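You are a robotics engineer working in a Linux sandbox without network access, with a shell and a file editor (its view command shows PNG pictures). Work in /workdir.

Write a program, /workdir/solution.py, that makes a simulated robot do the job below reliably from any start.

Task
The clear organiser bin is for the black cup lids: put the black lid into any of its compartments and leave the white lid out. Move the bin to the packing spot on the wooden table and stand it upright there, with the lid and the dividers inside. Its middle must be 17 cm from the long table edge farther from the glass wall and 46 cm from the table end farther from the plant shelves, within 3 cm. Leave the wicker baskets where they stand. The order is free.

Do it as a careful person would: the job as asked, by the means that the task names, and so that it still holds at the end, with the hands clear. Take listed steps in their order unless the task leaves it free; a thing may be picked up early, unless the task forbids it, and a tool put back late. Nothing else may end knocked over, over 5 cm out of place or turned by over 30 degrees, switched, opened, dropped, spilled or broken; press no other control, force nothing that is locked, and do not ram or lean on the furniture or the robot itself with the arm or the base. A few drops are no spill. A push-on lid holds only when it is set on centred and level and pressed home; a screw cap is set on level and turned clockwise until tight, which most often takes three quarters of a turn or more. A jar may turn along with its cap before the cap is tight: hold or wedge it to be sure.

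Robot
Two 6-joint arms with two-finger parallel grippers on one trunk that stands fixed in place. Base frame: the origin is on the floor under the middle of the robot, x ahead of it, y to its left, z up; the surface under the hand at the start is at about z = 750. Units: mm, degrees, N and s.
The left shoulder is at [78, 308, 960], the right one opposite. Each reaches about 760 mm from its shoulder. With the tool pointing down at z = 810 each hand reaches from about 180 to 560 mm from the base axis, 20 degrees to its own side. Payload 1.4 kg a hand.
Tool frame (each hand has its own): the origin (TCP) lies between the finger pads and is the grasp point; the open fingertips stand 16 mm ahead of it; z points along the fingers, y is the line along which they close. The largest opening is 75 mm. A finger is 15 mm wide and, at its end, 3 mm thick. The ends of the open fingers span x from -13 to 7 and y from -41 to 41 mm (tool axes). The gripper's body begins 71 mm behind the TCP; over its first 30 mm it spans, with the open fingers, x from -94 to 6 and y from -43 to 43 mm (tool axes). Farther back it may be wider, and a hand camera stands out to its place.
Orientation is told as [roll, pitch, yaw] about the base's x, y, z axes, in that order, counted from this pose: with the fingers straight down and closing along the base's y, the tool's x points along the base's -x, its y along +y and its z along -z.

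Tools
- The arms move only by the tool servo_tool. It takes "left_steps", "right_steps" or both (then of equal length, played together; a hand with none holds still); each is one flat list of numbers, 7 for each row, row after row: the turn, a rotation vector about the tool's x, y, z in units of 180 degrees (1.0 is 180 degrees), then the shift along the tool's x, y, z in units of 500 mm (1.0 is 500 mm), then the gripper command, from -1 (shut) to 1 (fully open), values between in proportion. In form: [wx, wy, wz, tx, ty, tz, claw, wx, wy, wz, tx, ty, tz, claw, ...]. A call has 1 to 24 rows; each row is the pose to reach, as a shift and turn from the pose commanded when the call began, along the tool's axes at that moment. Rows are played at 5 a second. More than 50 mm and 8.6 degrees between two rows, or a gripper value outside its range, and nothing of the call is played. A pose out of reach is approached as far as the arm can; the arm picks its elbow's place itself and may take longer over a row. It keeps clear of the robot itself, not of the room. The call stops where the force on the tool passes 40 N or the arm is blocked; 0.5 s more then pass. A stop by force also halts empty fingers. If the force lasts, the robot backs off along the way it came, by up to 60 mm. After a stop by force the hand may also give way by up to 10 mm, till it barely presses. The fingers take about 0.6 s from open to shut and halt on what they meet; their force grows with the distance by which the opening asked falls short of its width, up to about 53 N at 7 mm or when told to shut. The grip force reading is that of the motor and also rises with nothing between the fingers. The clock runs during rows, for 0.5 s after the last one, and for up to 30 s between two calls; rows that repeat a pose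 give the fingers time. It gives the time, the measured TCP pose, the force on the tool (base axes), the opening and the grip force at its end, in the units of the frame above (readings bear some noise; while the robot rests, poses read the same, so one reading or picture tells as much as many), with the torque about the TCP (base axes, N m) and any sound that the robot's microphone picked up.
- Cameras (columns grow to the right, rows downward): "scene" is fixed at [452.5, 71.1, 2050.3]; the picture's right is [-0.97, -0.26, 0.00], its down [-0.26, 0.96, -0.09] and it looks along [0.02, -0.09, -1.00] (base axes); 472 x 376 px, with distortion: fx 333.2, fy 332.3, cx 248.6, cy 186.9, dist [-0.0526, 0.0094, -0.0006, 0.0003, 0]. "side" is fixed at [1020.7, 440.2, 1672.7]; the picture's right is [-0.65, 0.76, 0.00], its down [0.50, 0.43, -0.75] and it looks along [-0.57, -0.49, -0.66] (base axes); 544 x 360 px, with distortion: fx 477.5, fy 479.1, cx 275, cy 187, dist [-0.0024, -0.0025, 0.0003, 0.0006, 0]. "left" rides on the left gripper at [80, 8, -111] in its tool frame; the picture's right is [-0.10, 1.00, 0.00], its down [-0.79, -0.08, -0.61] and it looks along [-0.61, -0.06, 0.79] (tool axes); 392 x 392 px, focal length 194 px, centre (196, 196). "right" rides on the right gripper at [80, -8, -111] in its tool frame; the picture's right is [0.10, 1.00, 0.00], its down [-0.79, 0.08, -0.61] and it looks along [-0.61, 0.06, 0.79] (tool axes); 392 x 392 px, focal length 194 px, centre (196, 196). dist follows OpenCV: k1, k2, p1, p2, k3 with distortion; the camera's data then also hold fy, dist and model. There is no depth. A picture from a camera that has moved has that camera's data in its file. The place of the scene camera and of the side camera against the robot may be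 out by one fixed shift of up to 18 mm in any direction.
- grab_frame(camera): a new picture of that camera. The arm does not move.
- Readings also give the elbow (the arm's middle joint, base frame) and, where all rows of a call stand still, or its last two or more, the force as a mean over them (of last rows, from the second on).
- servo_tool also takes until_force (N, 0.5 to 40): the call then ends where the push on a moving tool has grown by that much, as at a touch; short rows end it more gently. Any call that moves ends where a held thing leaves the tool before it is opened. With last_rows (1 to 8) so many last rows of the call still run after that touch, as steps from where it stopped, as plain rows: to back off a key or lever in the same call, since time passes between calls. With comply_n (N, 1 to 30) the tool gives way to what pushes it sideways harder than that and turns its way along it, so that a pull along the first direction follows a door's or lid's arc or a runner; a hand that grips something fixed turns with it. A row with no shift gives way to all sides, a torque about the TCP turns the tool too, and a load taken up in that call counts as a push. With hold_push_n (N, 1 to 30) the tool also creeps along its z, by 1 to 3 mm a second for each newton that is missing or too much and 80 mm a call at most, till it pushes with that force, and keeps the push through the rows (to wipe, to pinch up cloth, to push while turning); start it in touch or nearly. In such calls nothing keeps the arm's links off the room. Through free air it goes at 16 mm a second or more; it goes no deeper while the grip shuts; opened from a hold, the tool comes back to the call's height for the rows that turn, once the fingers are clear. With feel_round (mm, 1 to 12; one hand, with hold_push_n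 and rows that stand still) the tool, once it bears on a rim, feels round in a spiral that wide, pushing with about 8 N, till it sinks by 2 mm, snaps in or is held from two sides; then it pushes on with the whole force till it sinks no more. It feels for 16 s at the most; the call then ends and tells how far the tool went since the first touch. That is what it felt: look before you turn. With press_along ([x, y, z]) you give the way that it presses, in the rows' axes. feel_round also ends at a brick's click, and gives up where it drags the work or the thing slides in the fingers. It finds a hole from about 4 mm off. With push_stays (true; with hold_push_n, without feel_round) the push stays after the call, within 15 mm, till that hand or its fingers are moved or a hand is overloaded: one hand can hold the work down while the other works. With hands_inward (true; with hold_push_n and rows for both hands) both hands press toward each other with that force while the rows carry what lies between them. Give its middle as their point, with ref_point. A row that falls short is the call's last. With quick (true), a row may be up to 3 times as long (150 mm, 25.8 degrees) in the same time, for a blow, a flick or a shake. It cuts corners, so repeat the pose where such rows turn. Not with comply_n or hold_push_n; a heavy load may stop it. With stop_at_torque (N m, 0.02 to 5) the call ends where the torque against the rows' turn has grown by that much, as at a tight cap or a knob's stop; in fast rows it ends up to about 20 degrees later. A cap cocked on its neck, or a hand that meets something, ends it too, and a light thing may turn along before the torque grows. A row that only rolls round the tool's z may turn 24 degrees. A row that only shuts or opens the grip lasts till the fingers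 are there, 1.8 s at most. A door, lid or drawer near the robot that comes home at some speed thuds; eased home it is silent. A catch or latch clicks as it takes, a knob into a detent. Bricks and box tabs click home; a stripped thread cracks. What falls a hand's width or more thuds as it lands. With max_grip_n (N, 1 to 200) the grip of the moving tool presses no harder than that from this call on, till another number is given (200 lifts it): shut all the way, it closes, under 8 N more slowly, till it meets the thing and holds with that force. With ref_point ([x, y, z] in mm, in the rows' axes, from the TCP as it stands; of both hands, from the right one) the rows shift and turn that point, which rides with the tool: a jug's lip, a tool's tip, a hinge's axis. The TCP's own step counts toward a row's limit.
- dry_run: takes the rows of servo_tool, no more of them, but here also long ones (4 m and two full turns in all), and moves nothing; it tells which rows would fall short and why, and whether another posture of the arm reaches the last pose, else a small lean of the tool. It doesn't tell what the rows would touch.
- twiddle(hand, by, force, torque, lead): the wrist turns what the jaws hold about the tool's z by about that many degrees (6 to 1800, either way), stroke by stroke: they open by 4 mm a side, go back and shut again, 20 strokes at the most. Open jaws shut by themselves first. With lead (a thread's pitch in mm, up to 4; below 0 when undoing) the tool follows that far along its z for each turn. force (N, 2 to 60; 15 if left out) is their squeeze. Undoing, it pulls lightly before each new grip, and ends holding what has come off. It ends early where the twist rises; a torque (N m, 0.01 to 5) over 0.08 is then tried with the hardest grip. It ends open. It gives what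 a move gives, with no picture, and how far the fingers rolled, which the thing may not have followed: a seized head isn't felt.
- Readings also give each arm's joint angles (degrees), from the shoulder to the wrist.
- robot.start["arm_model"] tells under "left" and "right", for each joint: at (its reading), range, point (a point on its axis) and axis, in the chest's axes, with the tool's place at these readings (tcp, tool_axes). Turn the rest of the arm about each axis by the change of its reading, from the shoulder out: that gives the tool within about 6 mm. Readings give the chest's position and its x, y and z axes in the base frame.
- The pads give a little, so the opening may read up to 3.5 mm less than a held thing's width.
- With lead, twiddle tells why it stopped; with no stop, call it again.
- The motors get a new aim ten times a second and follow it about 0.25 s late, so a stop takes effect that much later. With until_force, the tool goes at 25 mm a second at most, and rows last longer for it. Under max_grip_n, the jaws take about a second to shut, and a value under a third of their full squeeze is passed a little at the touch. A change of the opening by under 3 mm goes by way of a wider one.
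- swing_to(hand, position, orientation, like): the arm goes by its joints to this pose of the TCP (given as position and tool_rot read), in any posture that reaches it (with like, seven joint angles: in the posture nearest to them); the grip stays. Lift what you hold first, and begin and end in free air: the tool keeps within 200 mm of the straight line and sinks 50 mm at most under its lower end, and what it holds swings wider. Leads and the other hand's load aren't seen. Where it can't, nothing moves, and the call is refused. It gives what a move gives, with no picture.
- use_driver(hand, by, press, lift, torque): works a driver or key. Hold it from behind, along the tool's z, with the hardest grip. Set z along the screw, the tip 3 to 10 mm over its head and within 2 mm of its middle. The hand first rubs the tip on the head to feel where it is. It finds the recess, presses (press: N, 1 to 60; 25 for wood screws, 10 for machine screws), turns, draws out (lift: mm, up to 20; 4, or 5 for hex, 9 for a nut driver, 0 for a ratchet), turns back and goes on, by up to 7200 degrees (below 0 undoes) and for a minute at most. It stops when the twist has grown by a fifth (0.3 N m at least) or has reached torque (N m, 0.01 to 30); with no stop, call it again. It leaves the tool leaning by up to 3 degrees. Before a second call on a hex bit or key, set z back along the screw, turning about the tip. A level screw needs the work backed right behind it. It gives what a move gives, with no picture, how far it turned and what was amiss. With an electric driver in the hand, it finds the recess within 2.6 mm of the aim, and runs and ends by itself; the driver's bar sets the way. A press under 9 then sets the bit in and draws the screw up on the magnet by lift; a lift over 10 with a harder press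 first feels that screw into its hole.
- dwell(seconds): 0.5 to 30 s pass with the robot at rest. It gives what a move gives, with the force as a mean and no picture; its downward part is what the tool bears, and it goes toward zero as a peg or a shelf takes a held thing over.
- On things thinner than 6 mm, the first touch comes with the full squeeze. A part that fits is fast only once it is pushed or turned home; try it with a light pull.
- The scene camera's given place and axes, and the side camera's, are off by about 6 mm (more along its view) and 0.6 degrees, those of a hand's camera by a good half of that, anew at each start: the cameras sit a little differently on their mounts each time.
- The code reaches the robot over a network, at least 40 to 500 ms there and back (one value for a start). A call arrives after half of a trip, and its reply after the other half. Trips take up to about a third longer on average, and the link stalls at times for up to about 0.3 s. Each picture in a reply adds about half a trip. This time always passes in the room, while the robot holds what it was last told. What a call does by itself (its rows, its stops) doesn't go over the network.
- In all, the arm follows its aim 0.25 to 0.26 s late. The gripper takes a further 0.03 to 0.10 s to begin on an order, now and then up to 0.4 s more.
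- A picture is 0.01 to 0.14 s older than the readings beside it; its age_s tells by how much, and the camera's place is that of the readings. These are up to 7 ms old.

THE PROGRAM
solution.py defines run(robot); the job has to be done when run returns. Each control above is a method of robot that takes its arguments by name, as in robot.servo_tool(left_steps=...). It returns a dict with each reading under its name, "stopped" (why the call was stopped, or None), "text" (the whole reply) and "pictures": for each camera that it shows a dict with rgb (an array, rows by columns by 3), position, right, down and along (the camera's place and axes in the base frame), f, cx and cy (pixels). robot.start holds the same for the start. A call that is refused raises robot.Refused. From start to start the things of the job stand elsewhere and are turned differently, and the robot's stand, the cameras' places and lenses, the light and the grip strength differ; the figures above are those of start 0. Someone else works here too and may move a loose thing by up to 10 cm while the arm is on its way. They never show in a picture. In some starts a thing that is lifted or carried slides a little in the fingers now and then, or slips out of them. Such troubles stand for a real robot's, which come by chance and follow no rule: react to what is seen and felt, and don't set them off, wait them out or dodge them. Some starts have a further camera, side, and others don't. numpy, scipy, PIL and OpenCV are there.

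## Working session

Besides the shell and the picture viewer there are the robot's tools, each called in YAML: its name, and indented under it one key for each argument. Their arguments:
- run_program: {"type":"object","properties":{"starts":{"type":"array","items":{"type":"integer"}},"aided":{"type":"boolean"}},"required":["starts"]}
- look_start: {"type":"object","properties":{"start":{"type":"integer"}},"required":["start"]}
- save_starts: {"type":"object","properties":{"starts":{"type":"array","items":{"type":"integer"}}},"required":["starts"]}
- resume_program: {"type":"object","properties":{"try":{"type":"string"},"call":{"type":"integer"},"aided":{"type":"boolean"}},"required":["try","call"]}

Start 0 reads:
time: 0.0
left_position: [384.3, 456.7, 887.1]
left_tool_rot: [0.7, -0.4, 0.2]
left_wrist_force: [-0.6, 0.1, -0.3]
left_wrist_torque: [0.0, 0.01, -0.01]
left_opening: 75.2
left_grasp_force: 0.1
left_joint angles: [-22.9, 30.2, 0.0, 87.5, 61.7, 90.5, -22.6]
left_elbow: [199.9, 360.8, 1186.3]
right_position: [397.5, -299.3, 884.3]
right_tool_rot: [-0.4, -0.1, 0.6]
right_wrist_force: [0.3, 0.7, -0.3]
right_wrist_torque: [0.0, 0.02, -0.01]
right_opening: 75.0
right_grasp_force: 0.1
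right_joint angles: [0.3, 26.8, 0.0, 93.3, 59.8, 90.4, -0.3]
right_elbow: [201.8, -298.6, 1195.0]
chest position: [0.2, -0.1, 960.1]
chest axes: [[1.0, 0.0, 0.0], [0.0, 1.0, 0.0], [0.0, 0.0, 1.0]]
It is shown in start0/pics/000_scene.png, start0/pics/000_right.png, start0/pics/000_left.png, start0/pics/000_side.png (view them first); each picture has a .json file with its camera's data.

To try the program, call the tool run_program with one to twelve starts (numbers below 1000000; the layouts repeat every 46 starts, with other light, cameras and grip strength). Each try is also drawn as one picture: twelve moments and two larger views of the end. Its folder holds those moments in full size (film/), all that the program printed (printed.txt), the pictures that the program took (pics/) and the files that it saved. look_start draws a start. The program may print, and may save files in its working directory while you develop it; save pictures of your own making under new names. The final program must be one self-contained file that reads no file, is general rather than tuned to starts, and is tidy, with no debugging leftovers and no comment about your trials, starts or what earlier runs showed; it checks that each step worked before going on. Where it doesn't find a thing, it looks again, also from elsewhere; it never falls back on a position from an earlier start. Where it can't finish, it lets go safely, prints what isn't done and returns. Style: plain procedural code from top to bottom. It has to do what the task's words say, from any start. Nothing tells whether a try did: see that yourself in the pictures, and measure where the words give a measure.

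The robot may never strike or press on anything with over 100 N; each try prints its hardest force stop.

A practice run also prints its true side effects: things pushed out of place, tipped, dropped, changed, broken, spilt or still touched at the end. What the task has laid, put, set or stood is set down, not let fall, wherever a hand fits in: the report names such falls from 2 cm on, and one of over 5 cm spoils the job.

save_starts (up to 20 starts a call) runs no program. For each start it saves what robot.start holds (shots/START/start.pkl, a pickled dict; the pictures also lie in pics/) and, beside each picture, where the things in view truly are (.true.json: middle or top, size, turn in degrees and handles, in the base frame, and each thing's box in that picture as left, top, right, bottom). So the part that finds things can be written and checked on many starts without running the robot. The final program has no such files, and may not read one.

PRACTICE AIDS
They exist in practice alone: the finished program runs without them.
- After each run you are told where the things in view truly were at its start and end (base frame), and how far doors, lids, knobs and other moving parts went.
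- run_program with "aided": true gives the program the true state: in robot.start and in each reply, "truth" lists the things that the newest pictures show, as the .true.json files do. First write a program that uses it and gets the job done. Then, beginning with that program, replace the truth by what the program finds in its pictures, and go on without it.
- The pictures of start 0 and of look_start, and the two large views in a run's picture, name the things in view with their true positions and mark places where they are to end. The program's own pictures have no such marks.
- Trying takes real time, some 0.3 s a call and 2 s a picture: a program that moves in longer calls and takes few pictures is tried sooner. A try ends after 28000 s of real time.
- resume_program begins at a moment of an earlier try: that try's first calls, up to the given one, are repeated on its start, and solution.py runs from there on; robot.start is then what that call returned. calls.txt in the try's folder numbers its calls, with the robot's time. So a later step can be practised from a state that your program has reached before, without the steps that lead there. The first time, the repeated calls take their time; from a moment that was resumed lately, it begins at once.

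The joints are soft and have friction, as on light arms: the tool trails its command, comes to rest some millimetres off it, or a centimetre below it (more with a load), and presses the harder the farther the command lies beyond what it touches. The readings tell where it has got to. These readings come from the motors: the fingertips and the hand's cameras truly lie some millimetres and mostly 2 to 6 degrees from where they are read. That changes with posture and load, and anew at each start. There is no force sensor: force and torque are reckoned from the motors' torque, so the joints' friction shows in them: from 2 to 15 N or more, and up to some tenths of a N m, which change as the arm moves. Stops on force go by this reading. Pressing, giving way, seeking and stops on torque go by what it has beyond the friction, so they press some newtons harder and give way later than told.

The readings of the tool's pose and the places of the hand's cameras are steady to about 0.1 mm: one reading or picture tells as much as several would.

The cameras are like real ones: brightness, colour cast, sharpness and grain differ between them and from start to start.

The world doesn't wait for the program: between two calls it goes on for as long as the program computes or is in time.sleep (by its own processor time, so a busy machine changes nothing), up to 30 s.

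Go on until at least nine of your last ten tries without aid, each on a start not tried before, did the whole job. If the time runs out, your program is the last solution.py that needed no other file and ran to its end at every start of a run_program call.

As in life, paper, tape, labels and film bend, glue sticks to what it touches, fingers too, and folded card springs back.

```bash
cd /workdir; ls -laR . | head -50; for f in start0/pics/*.json; do echo $f; cat $f; echo; done; nproc; free -g; python3 -c "import numpy, scipy, cv2, PIL; print(numpy.__version__, scipy.__version__, cv2.__version__, PIL.__version__)"; python3 --version
```

```text
.:
total 16
drwxr-xr-x  4 agent agent 4096 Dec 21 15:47 .
drwxr-xr-x 22 root  root  4096 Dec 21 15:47 ..
drwxr-xr-x  2 agent agent 4096 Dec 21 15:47 pics
drwxr-xr-x  3 agent agent 4096 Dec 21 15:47 start0

./pics:
total 8
drwxr-xr-x 2 agent agent 4096 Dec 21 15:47 .
drwxr-xr-x 4 agent agent 4096 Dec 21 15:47 ..

./start0:
total 12
drwxr-xr-x 3 agent agent 4096 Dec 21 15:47 .
drwxr-xr-x 4 agent agent 4096 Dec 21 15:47 ..
drwxr-xr-x 2 agent agent 4096 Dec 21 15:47 pics

./start0/pics:
total 888
drwxr-xr-x 2 agent agent   4096 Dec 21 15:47 .
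drwxr-xr-x 3 agent agent   4096 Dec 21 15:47 ..
-rw-r--r-- 1 agent agent    195 Jan  1  1970 000_left.json
-rw-r--r-- 1 agent agent 180800 Jan  1  1970 000_left.png
-rw-r--r-- 1 agent agent    196 Jan  1  1970 000_right.json
-rw-r--r-- 1 agent agent 209758 Jan  1  1970 000_right.png
-rw-r--r-- 1 agent agent    273 Jan  1  1970 000_scene.json
-rw-r--r-- 1 agent agent 228527 Jan  1  1970 000_scene.png
-rw-r--r-- 1 agent agent    276 Jan  1  1970 000_side.json
-rw-r--r-- 1 agent agent 257366 Jan  1  1970 000_side.png
start0/pics/000_left.json
{"position": [302.5, 462.9, 998.0], "right": [0.0929, 0.9956, 0.0131], "down": [0.7829, -0.0812, 0.6167], "along": [0.6151, -0.047, -0.7871], "f": 194.5, "cx": 196.0, "cy": 196.0, "age_s": 0.034}
start0/pics/000_right.json
{"position": [316.9, -307.1, 995.7], "right": [-0.1076, 0.9942, -0.0057], "down": [0.7851, 0.0885, 0.613], "along": [0.6099, 0.0615, -0.7901], "f": 194.5, "cx": 196.0, "cy": 196.0, "age_s": 0.026}
start0/pics/000_scene.json
{"position": [452.5, 71.1, 2050.3], "right": [-0.966, -0.2586, 0.0], "down": [-0.2575, 0.9617, -0.0942], "along": [0.0244, -0.091, -0.9956], "f": 333.2, "cx": 248.6, "cy": 186.9, "fy": 332.3, "dist": [-0.0526, 0.0094, -0.0006, 0.0003, 0], "model": "radial", "age_s": 0.045}
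start0/pics/000_side.json
{"position": [1020.7, 440.2, 1672.7], "right": [-0.6506, 0.7595, 0.0], "down": [0.5036, 0.4314, -0.7485], "along": [-0.5684, -0.4869, -0.6632], "f": 477.5, "cx": 275.0, "cy": 187.0, "fy": 479.1, "dist": [-0.0024, -0.0025, 0.0003, 0.0006, 0], "model": "radial", "age_s": 0.045}
2
               total        used        free      shared  buff/cache   available
Mem:               3           0           3           0           0           3
Swap:              0           0           0
2.3.5 1.16.1 4.12.0 12.3.0
Python 3.13.15
```

View /workdir/start0/pics/000_scene.png

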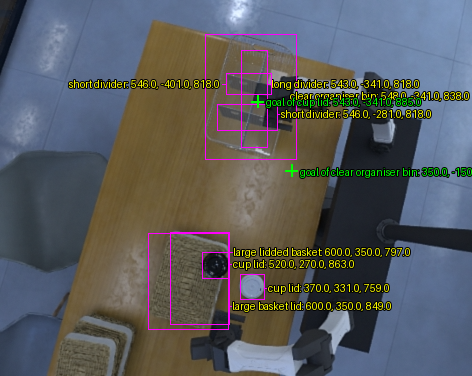

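View /workdir/start0/pics/000_side.png

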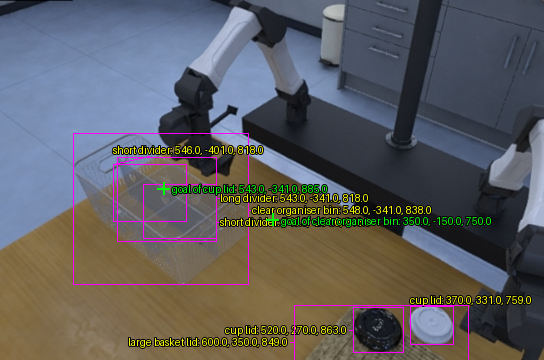

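View /workdir/start0/pics/000_left.png

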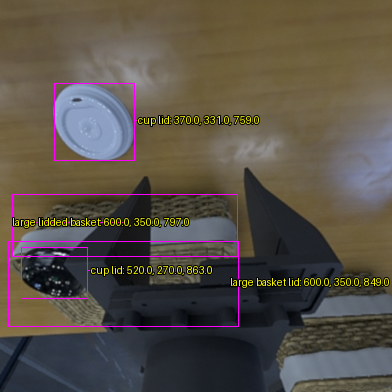

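View /workdir/start0/pics/000_right.png

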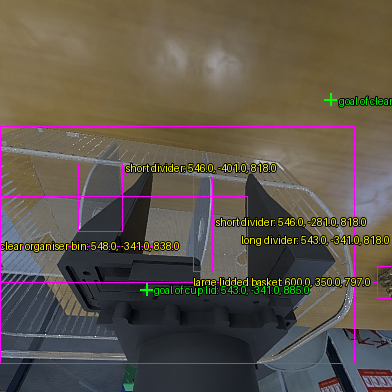

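save_starts:
  starts: [0,1,2,3,4,5,6,7,8,9,10,11,12,13,14,15,16,17,18,19]

```text
shots/0: start.pkl, pics/000_scene.true.json, pics/000_right.true.json, pics/000_left.true.json, pics/000_side.true.json
shots/1: start.pkl, pics/000_scene.true.json, pics/000_right.true.json, pics/000_left.true.json, pics/000_side.true.json
shots/2: start.pkl, pics/000_scene.true.json, pics/000_right.true.json, pics/000_left.true.json, pics/000_side.true.json
shots/3: start.pkl, pics/000_scene.true.json, pics/000_right.true.json, pics/000_left.true.json, pics/000_side.true.json
shots/4: start.pkl, pics/000_scene.true.json, pics/000_right.true.json, pics/000_left.true.json, pics/000_side.true.json
shots/5: start.pkl, pics/000_scene.true.json, pics/000_right.true.json, pics/000_left.true.json, pics/000_side.true.json
shots/6: start.pkl, pics/000_scene.true.json, pics/000_right.true.json, pics/000_left.true.json, pics/000_side.true.json
shots/7: start.pkl, pics/000_scene.true.json, pics/000_right.true.json, pics/000_left.true.json, pics/000_side.true.json
shots/8: start.pkl, pics/000_scene.true.json, pics/000_right.true.json, pics/000_left.true.json, pics/000_side.true.json
shots/9: start.pkl, pics/000_scene.true.json, pics/000_right.true.json, pics/000_left.true.json, pics/000_side.true.json
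shots/10: start.pkl, pics/000_scene.true.json, pics/000_right.true.json, pics/000_left.true.json, pics/000_side.true.json
shots/11: start.pkl, pics/000_scene.true.json, pics/000_right.true.json, pics/000_left.true.json, pics/000_side.true.json
shots/12: start.pkl, pics/000_scene.true.json, pics/000_right.true.json, pics/000_left.true.json, pics/000_side.true.json
shots/13: start.pkl, pics/000_scene.true.json, pics/000_right.true.json, pics/000_left.true.json, pics/000_side.true.json
shots/14: start.pkl, pics/000_scene.true.json, pics/000_right.true.json, pics/000_left.true.json, pics/000_side.true.json
shots/15: start.pkl, pics/000_scene.true.json, pics/000_right.true.json, pics/000_left.true.json, pics/000_side.true.json
shots/16: start.pkl, pics/000_scene.true.json, pics/000_right.true.json, pics/000_left.true.json, pics/000_side.true.json
shots/17: start.pkl, pics/000_scene.true.json, pics/000_right.true.json, pics/000_left.true.json, pics/000_side.true.json
shots/18: start.pkl, pics/000_scene.true.json, pics/000_right.true.json, pics/000_left.true.json, pics/000_side.true.json
shots/19: start.pkl, pics/000_scene.true.json, pics/000_right.true.json, pics/000_left.true.json, pics/000_side.true.json
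```

look_start:
  start: 1

```text
time: 0.0
left_position: [227.3, 613.4, 890.3]
left_tool_rot: [1.2, -0.9, 0.1]
left_wrist_force: [0.5, 0.7, 0.0]
left_wrist_torque: [0.03, -0.02, 0.01]
left_opening: 74.9
left_grasp_force: 0.1
left_joint angles: [-56.1, 24.4, 0.0, 95.2, 58.8, 89.9, -55.9]
left_elbow: [130.2, 409.1, 1200.4]
right_position: [397.1, -300.7, 884.0]
right_tool_rot: [0.4, 0.0, 0.0]
right_wrist_force: [0.1, 1.0, 0.2]
right_wrist_torque: [0.03, -0.01, 0.02]
right_opening: 75.0
right_grasp_force: 0.1
right_joint angles: [-0.2, 26.8, 0.0, 93.3, 59.9, 89.6, -0.2]
right_elbow: [200.9, -301.4, 1194.3]
chest position: [-0.1, 0.1, 960.0]
chest axes: [[1.0, 0.0, 0.0], [0.0, 1.0, 0.0], [0.0, 0.0, 1.0]]
pictures: runs/002_start1/pics/000_scene.png, runs/002_start1/pics/000_right.png, runs/002_start1/pics/000_left.png, runs/002_start1/pics/000_side.png
```

save_starts:
  starts: [20,21,22,23,24,25,26,27,28,29,30,31,32,33,34,35,36,37,38,39]

```text
shots/20: start.pkl, pics/000_scene.true.json, pics/000_right.true.json, pics/000_left.true.json, pics/000_side.true.json
shots/21: start.pkl, pics/000_scene.true.json, pics/000_right.true.json, pics/000_left.true.json, pics/000_side.true.json
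shots/22: start.pkl, pics/000_scene.true.json, pics/000_right.true.json, pics/000_left.true.json, pics/000_side.true.json
shots/23: start.pkl, pics/000_scene.true.json, pics/000_right.true.json, pics/000_left.true.json, pics/000_side.true.json
shots/24: start.pkl, pics/000_scene.true.json, pics/000_right.true.json, pics/000_left.true.json, pics/000_side.true.json
shots/25: start.pkl, pics/000_scene.true.json, pics/000_right.true.json, pics/000_left.true.json, pics/000_side.true.json
shots/26: start.pkl, pics/000_scene.true.json, pics/000_right.true.json, pics/000_left.true.json, pics/000_side.true.json
shots/27: start.pkl, pics/000_scene.true.json, pics/000_right.true.json, pics/000_left.true.json, pics/000_side.true.json
shots/28: start.pkl, pics/000_scene.true.json, pics/000_right.true.json, pics/000_left.true.json, pics/000_side.true.json
shots/29: start.pkl, pics/000_scene.true.json, pics/000_right.true.json, pics/000_left.true.json, pics/000_side.true.json
shots/30: start.pkl, pics/000_scene.true.json, pics/000_right.true.json, pics/000_left.true.json, pics/000_side.true.json
shots/31: start.pkl, pics/000_scene.true.json, pics/000_right.true.json, pics/000_left.true.json, pics/000_side.true.json
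shots/32: start.pkl, pics/000_scene.true.json, pics/000_right.true.json, pics/000_left.true.json, pics/000_side.true.json
shots/33: start.pkl, pics/000_scene.true.json, pics/000_right.true.json, pics/000_left.true.json, pics/000_side.true.json
shots/34: start.pkl, pics/000_scene.true.json, pics/000_right.true.json, pics/000_left.true.json, pics/000_side.true.json
shots/35: start.pkl, pics/000_scene.true.json, pics/000_right.true.json, pics/000_left.true.json, pics/000_side.true.json
shots/36: start.pkl, pics/000_scene.true.json, pics/000_right.true.json, pics/000_left.true.json, pics/000_side.true.json
shots/37: start.pkl, pics/000_scene.true.json, pics/000_right.true.json, pics/000_left.true.json, pics/000_side.true.json
start 38: the simulator could not run this start; take another
shots/39: start.pkl, pics/000_scene.true.json, pics/000_right.true.json, pics/000_left.true.json, pics/000_side.true.json
```

```bash
cd /workdir; ls -R shots/0; for f in shots/0/pics/*.true.json; do echo $f; cat $f; echo; done; python3 -c "
import pickle
s=pickle.load(open('shots/0/start.pkl','rb'))
for k,v in s.items():
    if k=='pictures':
        for c,p in v.items(): print(c,{a:(b if a!='rgb' else b.shape) for a,b in p.items()})
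    else: print(k,repr(v))
"
```

```text
shots/0:
pics
start.pkl

shots/0/pics:
000_left.json
000_left.png
000_left.true.json
000_right.json
000_right.png
000_right.true.json
000_scene.json
000_scene.png
000_scene.true.json
000_side.json
000_side.png
000_side.true.json
shots/0/pics/000_left.true.json
{"time_s": 0.0, "things": [{"name": "cup lid", "centre": [520.0, 270.0, 863.0], "size": [94.0, 93.0, 19.0], "yaw": -90.0, "tilt": 0, "foot_top_z": [853.0, 872.0], "box": [21, 247, 87, 298]}, {"name": "clear organiser bin", "centre": [548.0, -341.0, 838.0], "size": [395.0, 250.0, 176.0], "yaw": -90.0, "tilt": 0, "foot_top_z": [750.0, 926.0], "handles": [[555.0, -145.0, 910.0], [555.0, -537.0, 910.0]]}, {"name": "wooden table", "top": [620.0, 100.0, 750.0], "size": [1360.0, 800.0], "yaw": -90.0}, {"name": "long divider", "centre": [543.0, -341.0, 818.0], "size": [378.0, 3.0, 128.0], "yaw": -90.0, "tilt": 0, "foot_top_z": [754.0, 882.0]}, {"name": "short divider", "centre": [546.0, -281.0, 818.0], "size": [236.0, 3.0, 128.0], "yaw": 0.0, "tilt": 0, "foot_top_z": [754.0, 882.0]}, {"name": "cup lid", "centre": [370.0, 331.0, 759.0], "size": [94.0, 93.0, 19.0], "yaw": -90.0, "tilt": 0, "foot_top_z": [750.0, 769.0], "box": [54, 83, 134, 160]}, {"name": "short divider", "centre": [546.0, -401.0, 818.0], "size": [236.0, 3.0, 128.0], "yaw": 0.0, "tilt": 0, "foot_top_z": [754.0, 882.0]}, {"name": "large basket lid", "centre": [600.0, 350.0, 849.0], "size": [300.0, 220.0, 8.0], "yaw": -90.0, "tilt": 0, "foot_top_z": [845.0, 853.0], "box": [8, 241, 238, 326]}, {"name": "large lidded basket", "centre": [600.0, 350.0, 797.0], "size": [300.0, 220.0, 95.0], "yaw": -90.0, "tilt": 0, "foot_top_z": [750.0, 845.0], "box": [12, 194, 237, 256]}]}
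shots/0/pics/000_right.true.json
{"time_s": 0.0, "things": [{"name": "cup lid", "centre": [520.0, 270.0, 863.0], "size": [94.0, 93.0, 19.0], "yaw": -90.0, "tilt": 0, "foot_top_z": [853.0, 872.0]}, {"name": "clear organiser bin", "centre": [548.0, -341.0, 838.0], "size": [395.0, 250.0, 176.0], "yaw": -90.0, "tilt": 0, "foot_top_z": [750.0, 926.0], "handles": [[555.0, -145.0, 910.0], [555.0, -537.0, 910.0]], "box": [0, 126, 354, 363]}, {"name": "wooden table", "top": [620.0, 100.0, 750.0], "size": [1360.0, 800.0], "yaw": -90.0}, {"name": "long divider", "centre": [543.0, -341.0, 818.0], "size": [378.0, 3.0, 128.0], "yaw": -90.0, "tilt": 0, "foot_top_z": [754.0, 882.0], "box": [0, 196, 247, 282]}, {"name": "short divider", "centre": [546.0, -281.0, 818.0], "size": [236.0, 3.0, 128.0], "yaw": 0.0, "tilt": 0, "foot_top_z": [754.0, 882.0], "box": [193, 177, 212, 271]}, {"name": "cup lid", "centre": [370.0, 331.0, 759.0], "size": [94.0, 93.0, 19.0], "yaw": -90.0, "tilt": 0, "foot_top_z": [750.0, 769.0]}, {"name": "short divider", "centre": [546.0, -401.0, 818.0], "size": [236.0, 3.0, 128.0], "yaw": 0.0, "tilt": 0, "foot_top_z": [754.0, 882.0], "box": [78, 163, 122, 231]}, {"name": "large basket lid", "centre": [600.0, 350.0, 849.0], "size": [300.0, 220.0, 8.0], "yaw": -90.0, "tilt": 0, "foot_top_z": [845.0, 853.0]}, {"name": "large lidded basket", "centre": [600.0, 350.0, 797.0], "size": [300.0, 220.0, 95.0], "yaw": -90.0, "tilt": 0, "foot_top_z": [750.0, 845.0], "box": [377, 266, 392, 298]}]}
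shots/0/pics/000_scene.true.json
{"time_s": 0.0, "things": [{"name": "cup lid", "centre": [520.0, 270.0, 863.0], "size": [94.0, 93.0, 19.0], "yaw": -90.0, "tilt": 0, "foot_top_z": [853.0, 872.0], "box": [202, 252, 229, 278]}, {"name": "clear organiser bin", "centre": [548.0, -341.0, 838.0], "size": [395.0, 250.0, 176.0], "yaw": -90.0, "tilt": 0, "foot_top_z": [750.0, 926.0], "handles": [[555.0, -145.0, 910.0], [555.0, -537.0, 910.0]], "box": [205, 34, 296, 159]}, {"name": "wooden table", "top": [620.0, 100.0, 750.0], "size": [1360.0, 800.0], "yaw": -90.0}, {"name": "long divider", "centre": [543.0, -341.0, 818.0], "size": [378.0, 3.0, 128.0], "yaw": -90.0, "tilt": 0, "foot_top_z": [754.0, 882.0], "box": [241, 50, 267, 147]}, {"name": "short divider", "centre": [546.0, -281.0, 818.0], "size": [236.0, 3.0, 128.0], "yaw": 0.0, "tilt": 0, "foot_top_z": [754.0, 882.0], "box": [217, 104, 277, 130]}, {"name": "cup lid", "centre": [370.0, 331.0, 759.0], "size": [94.0, 93.0, 19.0], "yaw": -90.0, "tilt": 0, "foot_top_z": [750.0, 769.0], "box": [240, 274, 264, 299]}, {"name": "short divider", "centre": [546.0, -401.0, 818.0], "size": [236.0, 3.0, 128.0], "yaw": 0.0, "tilt": 0, "foot_top_z": [754.0, 882.0], "box": [226, 73, 271, 94]}, {"name": "large basket lid", "centre": [600.0, 350.0, 849.0], "size": [300.0, 220.0, 8.0], "yaw": -90.0, "tilt": 0, "foot_top_z": [845.0, 853.0], "box": [148, 233, 228, 329]}, {"name": "large lidded basket", "centre": [600.0, 350.0, 797.0], "size": [300.0, 220.0, 95.0], "yaw": -90.0, "tilt": 0, "foot_top_z": [750.0, 845.0], "box": [170, 232, 229, 324]}]}
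shots/0/pics/000_side.true.json
{"time_s": 0.0, "things": [{"name": "cup lid", "centre": [520.0, 270.0, 863.0], "size": [94.0, 93.0, 19.0], "yaw": -90.0, "tilt": 0, "foot_top_z": [853.0, 872.0], "box": [353, 307, 403, 352]}, {"name": "clear organiser bin", "centre": [548.0, -341.0, 838.0], "size": [395.0, 250.0, 176.0], "yaw": -90.0, "tilt": 0, "foot_top_z": [750.0, 926.0], "handles": [[555.0, -145.0, 910.0], [555.0, -537.0, 910.0]], "box": [73, 133, 248, 284]}, {"name": "wooden table", "top": [620.0, 100.0, 750.0], "size": [1360.0, 800.0], "yaw": -90.0}, {"name": "long divider", "centre": [543.0, -341.0, 818.0], "size": [378.0, 3.0, 128.0], "yaw": -90.0, "tilt": 0, "foot_top_z": [754.0, 882.0], "box": [117, 157, 216, 241]}, {"name": "short divider", "centre": [546.0, -281.0, 818.0], "size": [236.0, 3.0, 128.0], "yaw": 0.0, "tilt": 0, "foot_top_z": [754.0, 882.0], "box": [143, 184, 216, 238]}, {"name": "cup lid", "centre": [370.0, 331.0, 759.0], "size": [94.0, 93.0, 19.0], "yaw": -90.0, "tilt": 0, "foot_top_z": [750.0, 769.0], "box": [410, 306, 453, 344]}, {"name": "short divider", "centre": [546.0, -401.0, 818.0], "size": [236.0, 3.0, 128.0], "yaw": 0.0, "tilt": 0, "foot_top_z": [754.0, 882.0], "box": [113, 164, 186, 221]}, {"name": "large basket lid", "centre": [600.0, 350.0, 849.0], "size": [300.0, 220.0, 8.0], "yaw": -90.0, "tilt": 0, "foot_top_z": [845.0, 853.0], "box": [294, 305, 468, 374]}, {"name": "large lidded basket", "centre": [600.0, 350.0, 797.0], "size": [300.0, 220.0, 95.0], "yaw": -90.0, "tilt": 0, "foot_top_z": [750.0, 845.0]}]}
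stopped None
text 'time: 0.0\nleft_position: [384.3, 456.7, 887.1]\nleft_tool_rot: [0.7, -0.4, 0.2]\nleft_wrist_force: [-0.6, 0.1, -0.3]\nleft_wrist_torque: [0.0, 0.01, -0.01]\nleft_opening: 75.2\nleft_grasp_force: 0.1\nleft_joint angles: [-22.9, 30.2, 0.0, 87.5, 61.7, 90.5, -22.6]\nleft_elbow: [199.9, 360.8, 1186.3]\nright_position: [397.5, -299.3, 884.3]\nright_tool_rot: [-0.4, -0.1, 0.6]\nright_wrist_force: [0.3, 0.7, -0.3]\nright_wrist_torque: [0.0, 0.02, -0.01]\nright_opening: 75.0\nright_grasp_force: 0.1\nright_joint angles: [0.3, 26.8, 0.0, 93.3, 59.8, 90.4, -0.3]\nright_elbow: [201.8, -298.6, 1195.0]\nchest position: [0.2, -0.1, 960.1]\nchest axes: [[1.0, 0.0, 0.0], [0.0, 1.0, 0.0], [0.0, 0.0, 1.0]]'
time 0.0
left_position [384.3, 456.7, 887.1]
left_tool_rot [0.7, -0.4, 0.2]
left_wrist_force [-0.6, 0.1, -0.3]
left_wrist_torque [0.0, 0.01, -0.01]
left_opening 75.2
left_grasp_force 0.1
left_joint angles [-22.9, 30.2, 0.0, 87.5, 61.7, 90.5, -22.6]
left_elbow [199.9, 360.8, 1186.3]
right_position [397.5, -299.3, 884.3]
right_tool_rot [-0.4, -0.1, 0.6]
right_wrist_force [0.3, 0.7, -0.3]
right_wrist_torque [0.0, 0.02, -0.01]
right_opening 75.0
right_grasp_force 0.1
right_joint angles [0.3, 26.8, 0.0, 93.3, 59.8, 90.4, -0.3]
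right_elbow [201.8, -298.6, 1195.0]
chest position [0.2, -0.1, 960.1]
chest axes [[1.0, 0.0, 0.0], [0.0, 1.0, 0.0], [0.0, 0.0, 1.0]]
scene {'position': array([ 452.5,   71.1, 2050.3]), 'right': array([-0.966 , -0.2586,  0.    ]), 'down': array([-0.2575,  0.9617, -0.0942]), 'along': array([ 0.0244, -0.091 , -0.9956]), 'f': 333.2, 'cx': 248.6, 'cy': 186.9, 'fy': 332.3, 'dist': array([-0.0526,  0.0094, -0.0006,  0.0003,  0.    ]), 'model': 'radial', 'age_s': 0.045, 'rgb': (376, 472, 3)}
right {'position': array([ 316.9, -307.1,  995.7]), 'right': array([-0.1076,  0.9942, -0.0057]), 'down': array([0.7851, 0.0885, 0.613 ]), 'along': array([ 0.6099,  0.0615, -0.7901]), 'f': 194.5, 'cx': 196.0, 'cy': 196.0, 'age_s': 0.026, 'rgb': (392, 392, 3)}
left {'position': array([302.5, 462.9, 998. ]), 'right': array([0.0929, 0.9956, 0.0131]), 'down': array([ 0.7829, -0.0812,  0.6167]), 'along': array([ 0.6151, -0.047 , -0.7871]), 'f': 194.5, 'cx': 196.0, 'cy': 196.0, 'age_s': 0.034, 'rgb': (392, 392, 3)}
side {'position': array([1020.7,  440.2, 1672.7]), 'right': array([-0.6506,  0.7595,  0.    ]), 'down': array([ 0.5036,  0.4314, -0.7485]), 'along': array([-0.5684, -0.4869, -0.6632]), 'f': 477.5, 'cx': 275.0, 'cy': 187.0, 'fy': 479.1, 'dist': array([-0.0024, -0.0025,  0.0003,  0.0006,  0.    ]), 'model': 'radial', 'age_s': 0.045, 'rgb': (360, 544, 3)}
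arm_model {'left': {'at': [-22.88, 30.18, 0.0, 87.46, 61.73, 90.47, -22.63], 'range': [[-148.0, 173.0], [-88.0, 118.0], [0.0, 0.0], [2.0, 175.0], [-88.0, 88.0], [2.0, 178.0], [-118.0, 118.0]], 'point': [[60.0, 300.0, -40.9], [78.4, 307.8, 0.0], [78.4, 307.8, 0.0], [200.7, 359.4, 228.2], [426.3, 454.6, 167.7], [463.4, 470.3, 94.1], [427.3, 455.3, 58.4]], 'axis': [[0.0, 0.0, -1.0], [-0.3888, 0.9213, 0.0], [0.0, 0.0, 0.0], [-0.3888, 0.9213, 0.0], [-0.3888, 0.9213, 0.0], [0.9213, 0.3888, 0.011], [-0.0069, -0.0119, 0.9999]], 'slides': [False, False, False, False, False, False, False], 'tcp': [384.2, 456.7, -72.9], 'tool_axes': [[-1.0, -0.0043, -0.007], [-0.0044, 0.9999, 0.0118], [0.0069, 0.0119, -0.9999]]}, 'right': {'at': [0.29, 26.83, 0.0, 93.26, 59.83, 90.36, -0.29], 'range': [[-148.0, 173.0], [-88.0, 118.0], [0.0, 0.0], [2.0, 175.0], [-88.0, 88.0], [2.0, 178.0], [-118.0, 118.0]], 'point': [[60.0, -300.0, -40.9], [80.0, -299.9, 0.0], [80.0, -299.9, 0.0], [199.2, -299.3, 235.6], [441.2, -298.0, 164.7], [480.8, -297.8, 90.7], [441.4, -298.3, 55.4]], 'axis': [[0.0, 0.0, 1.0], [-0.0051, 1.0, 0.0], [0.0, 0.0, 0.0], [-0.0051, 1.0, 0.0], [-0.0051, 1.0, 0.0], [-1.0, -0.0051, -0.0014], [0.0014, -0.0063, -1.0]], 'slides': [False, False, False, False, False, False, False], 'tcp': [397.6, -299.5, -75.7], 'tool_axes': [[-0.9999, -0.0102, -0.0014], [-0.0102, 0.9999, -0.0063], [0.0014, -0.0063, -1.0]]}}
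```

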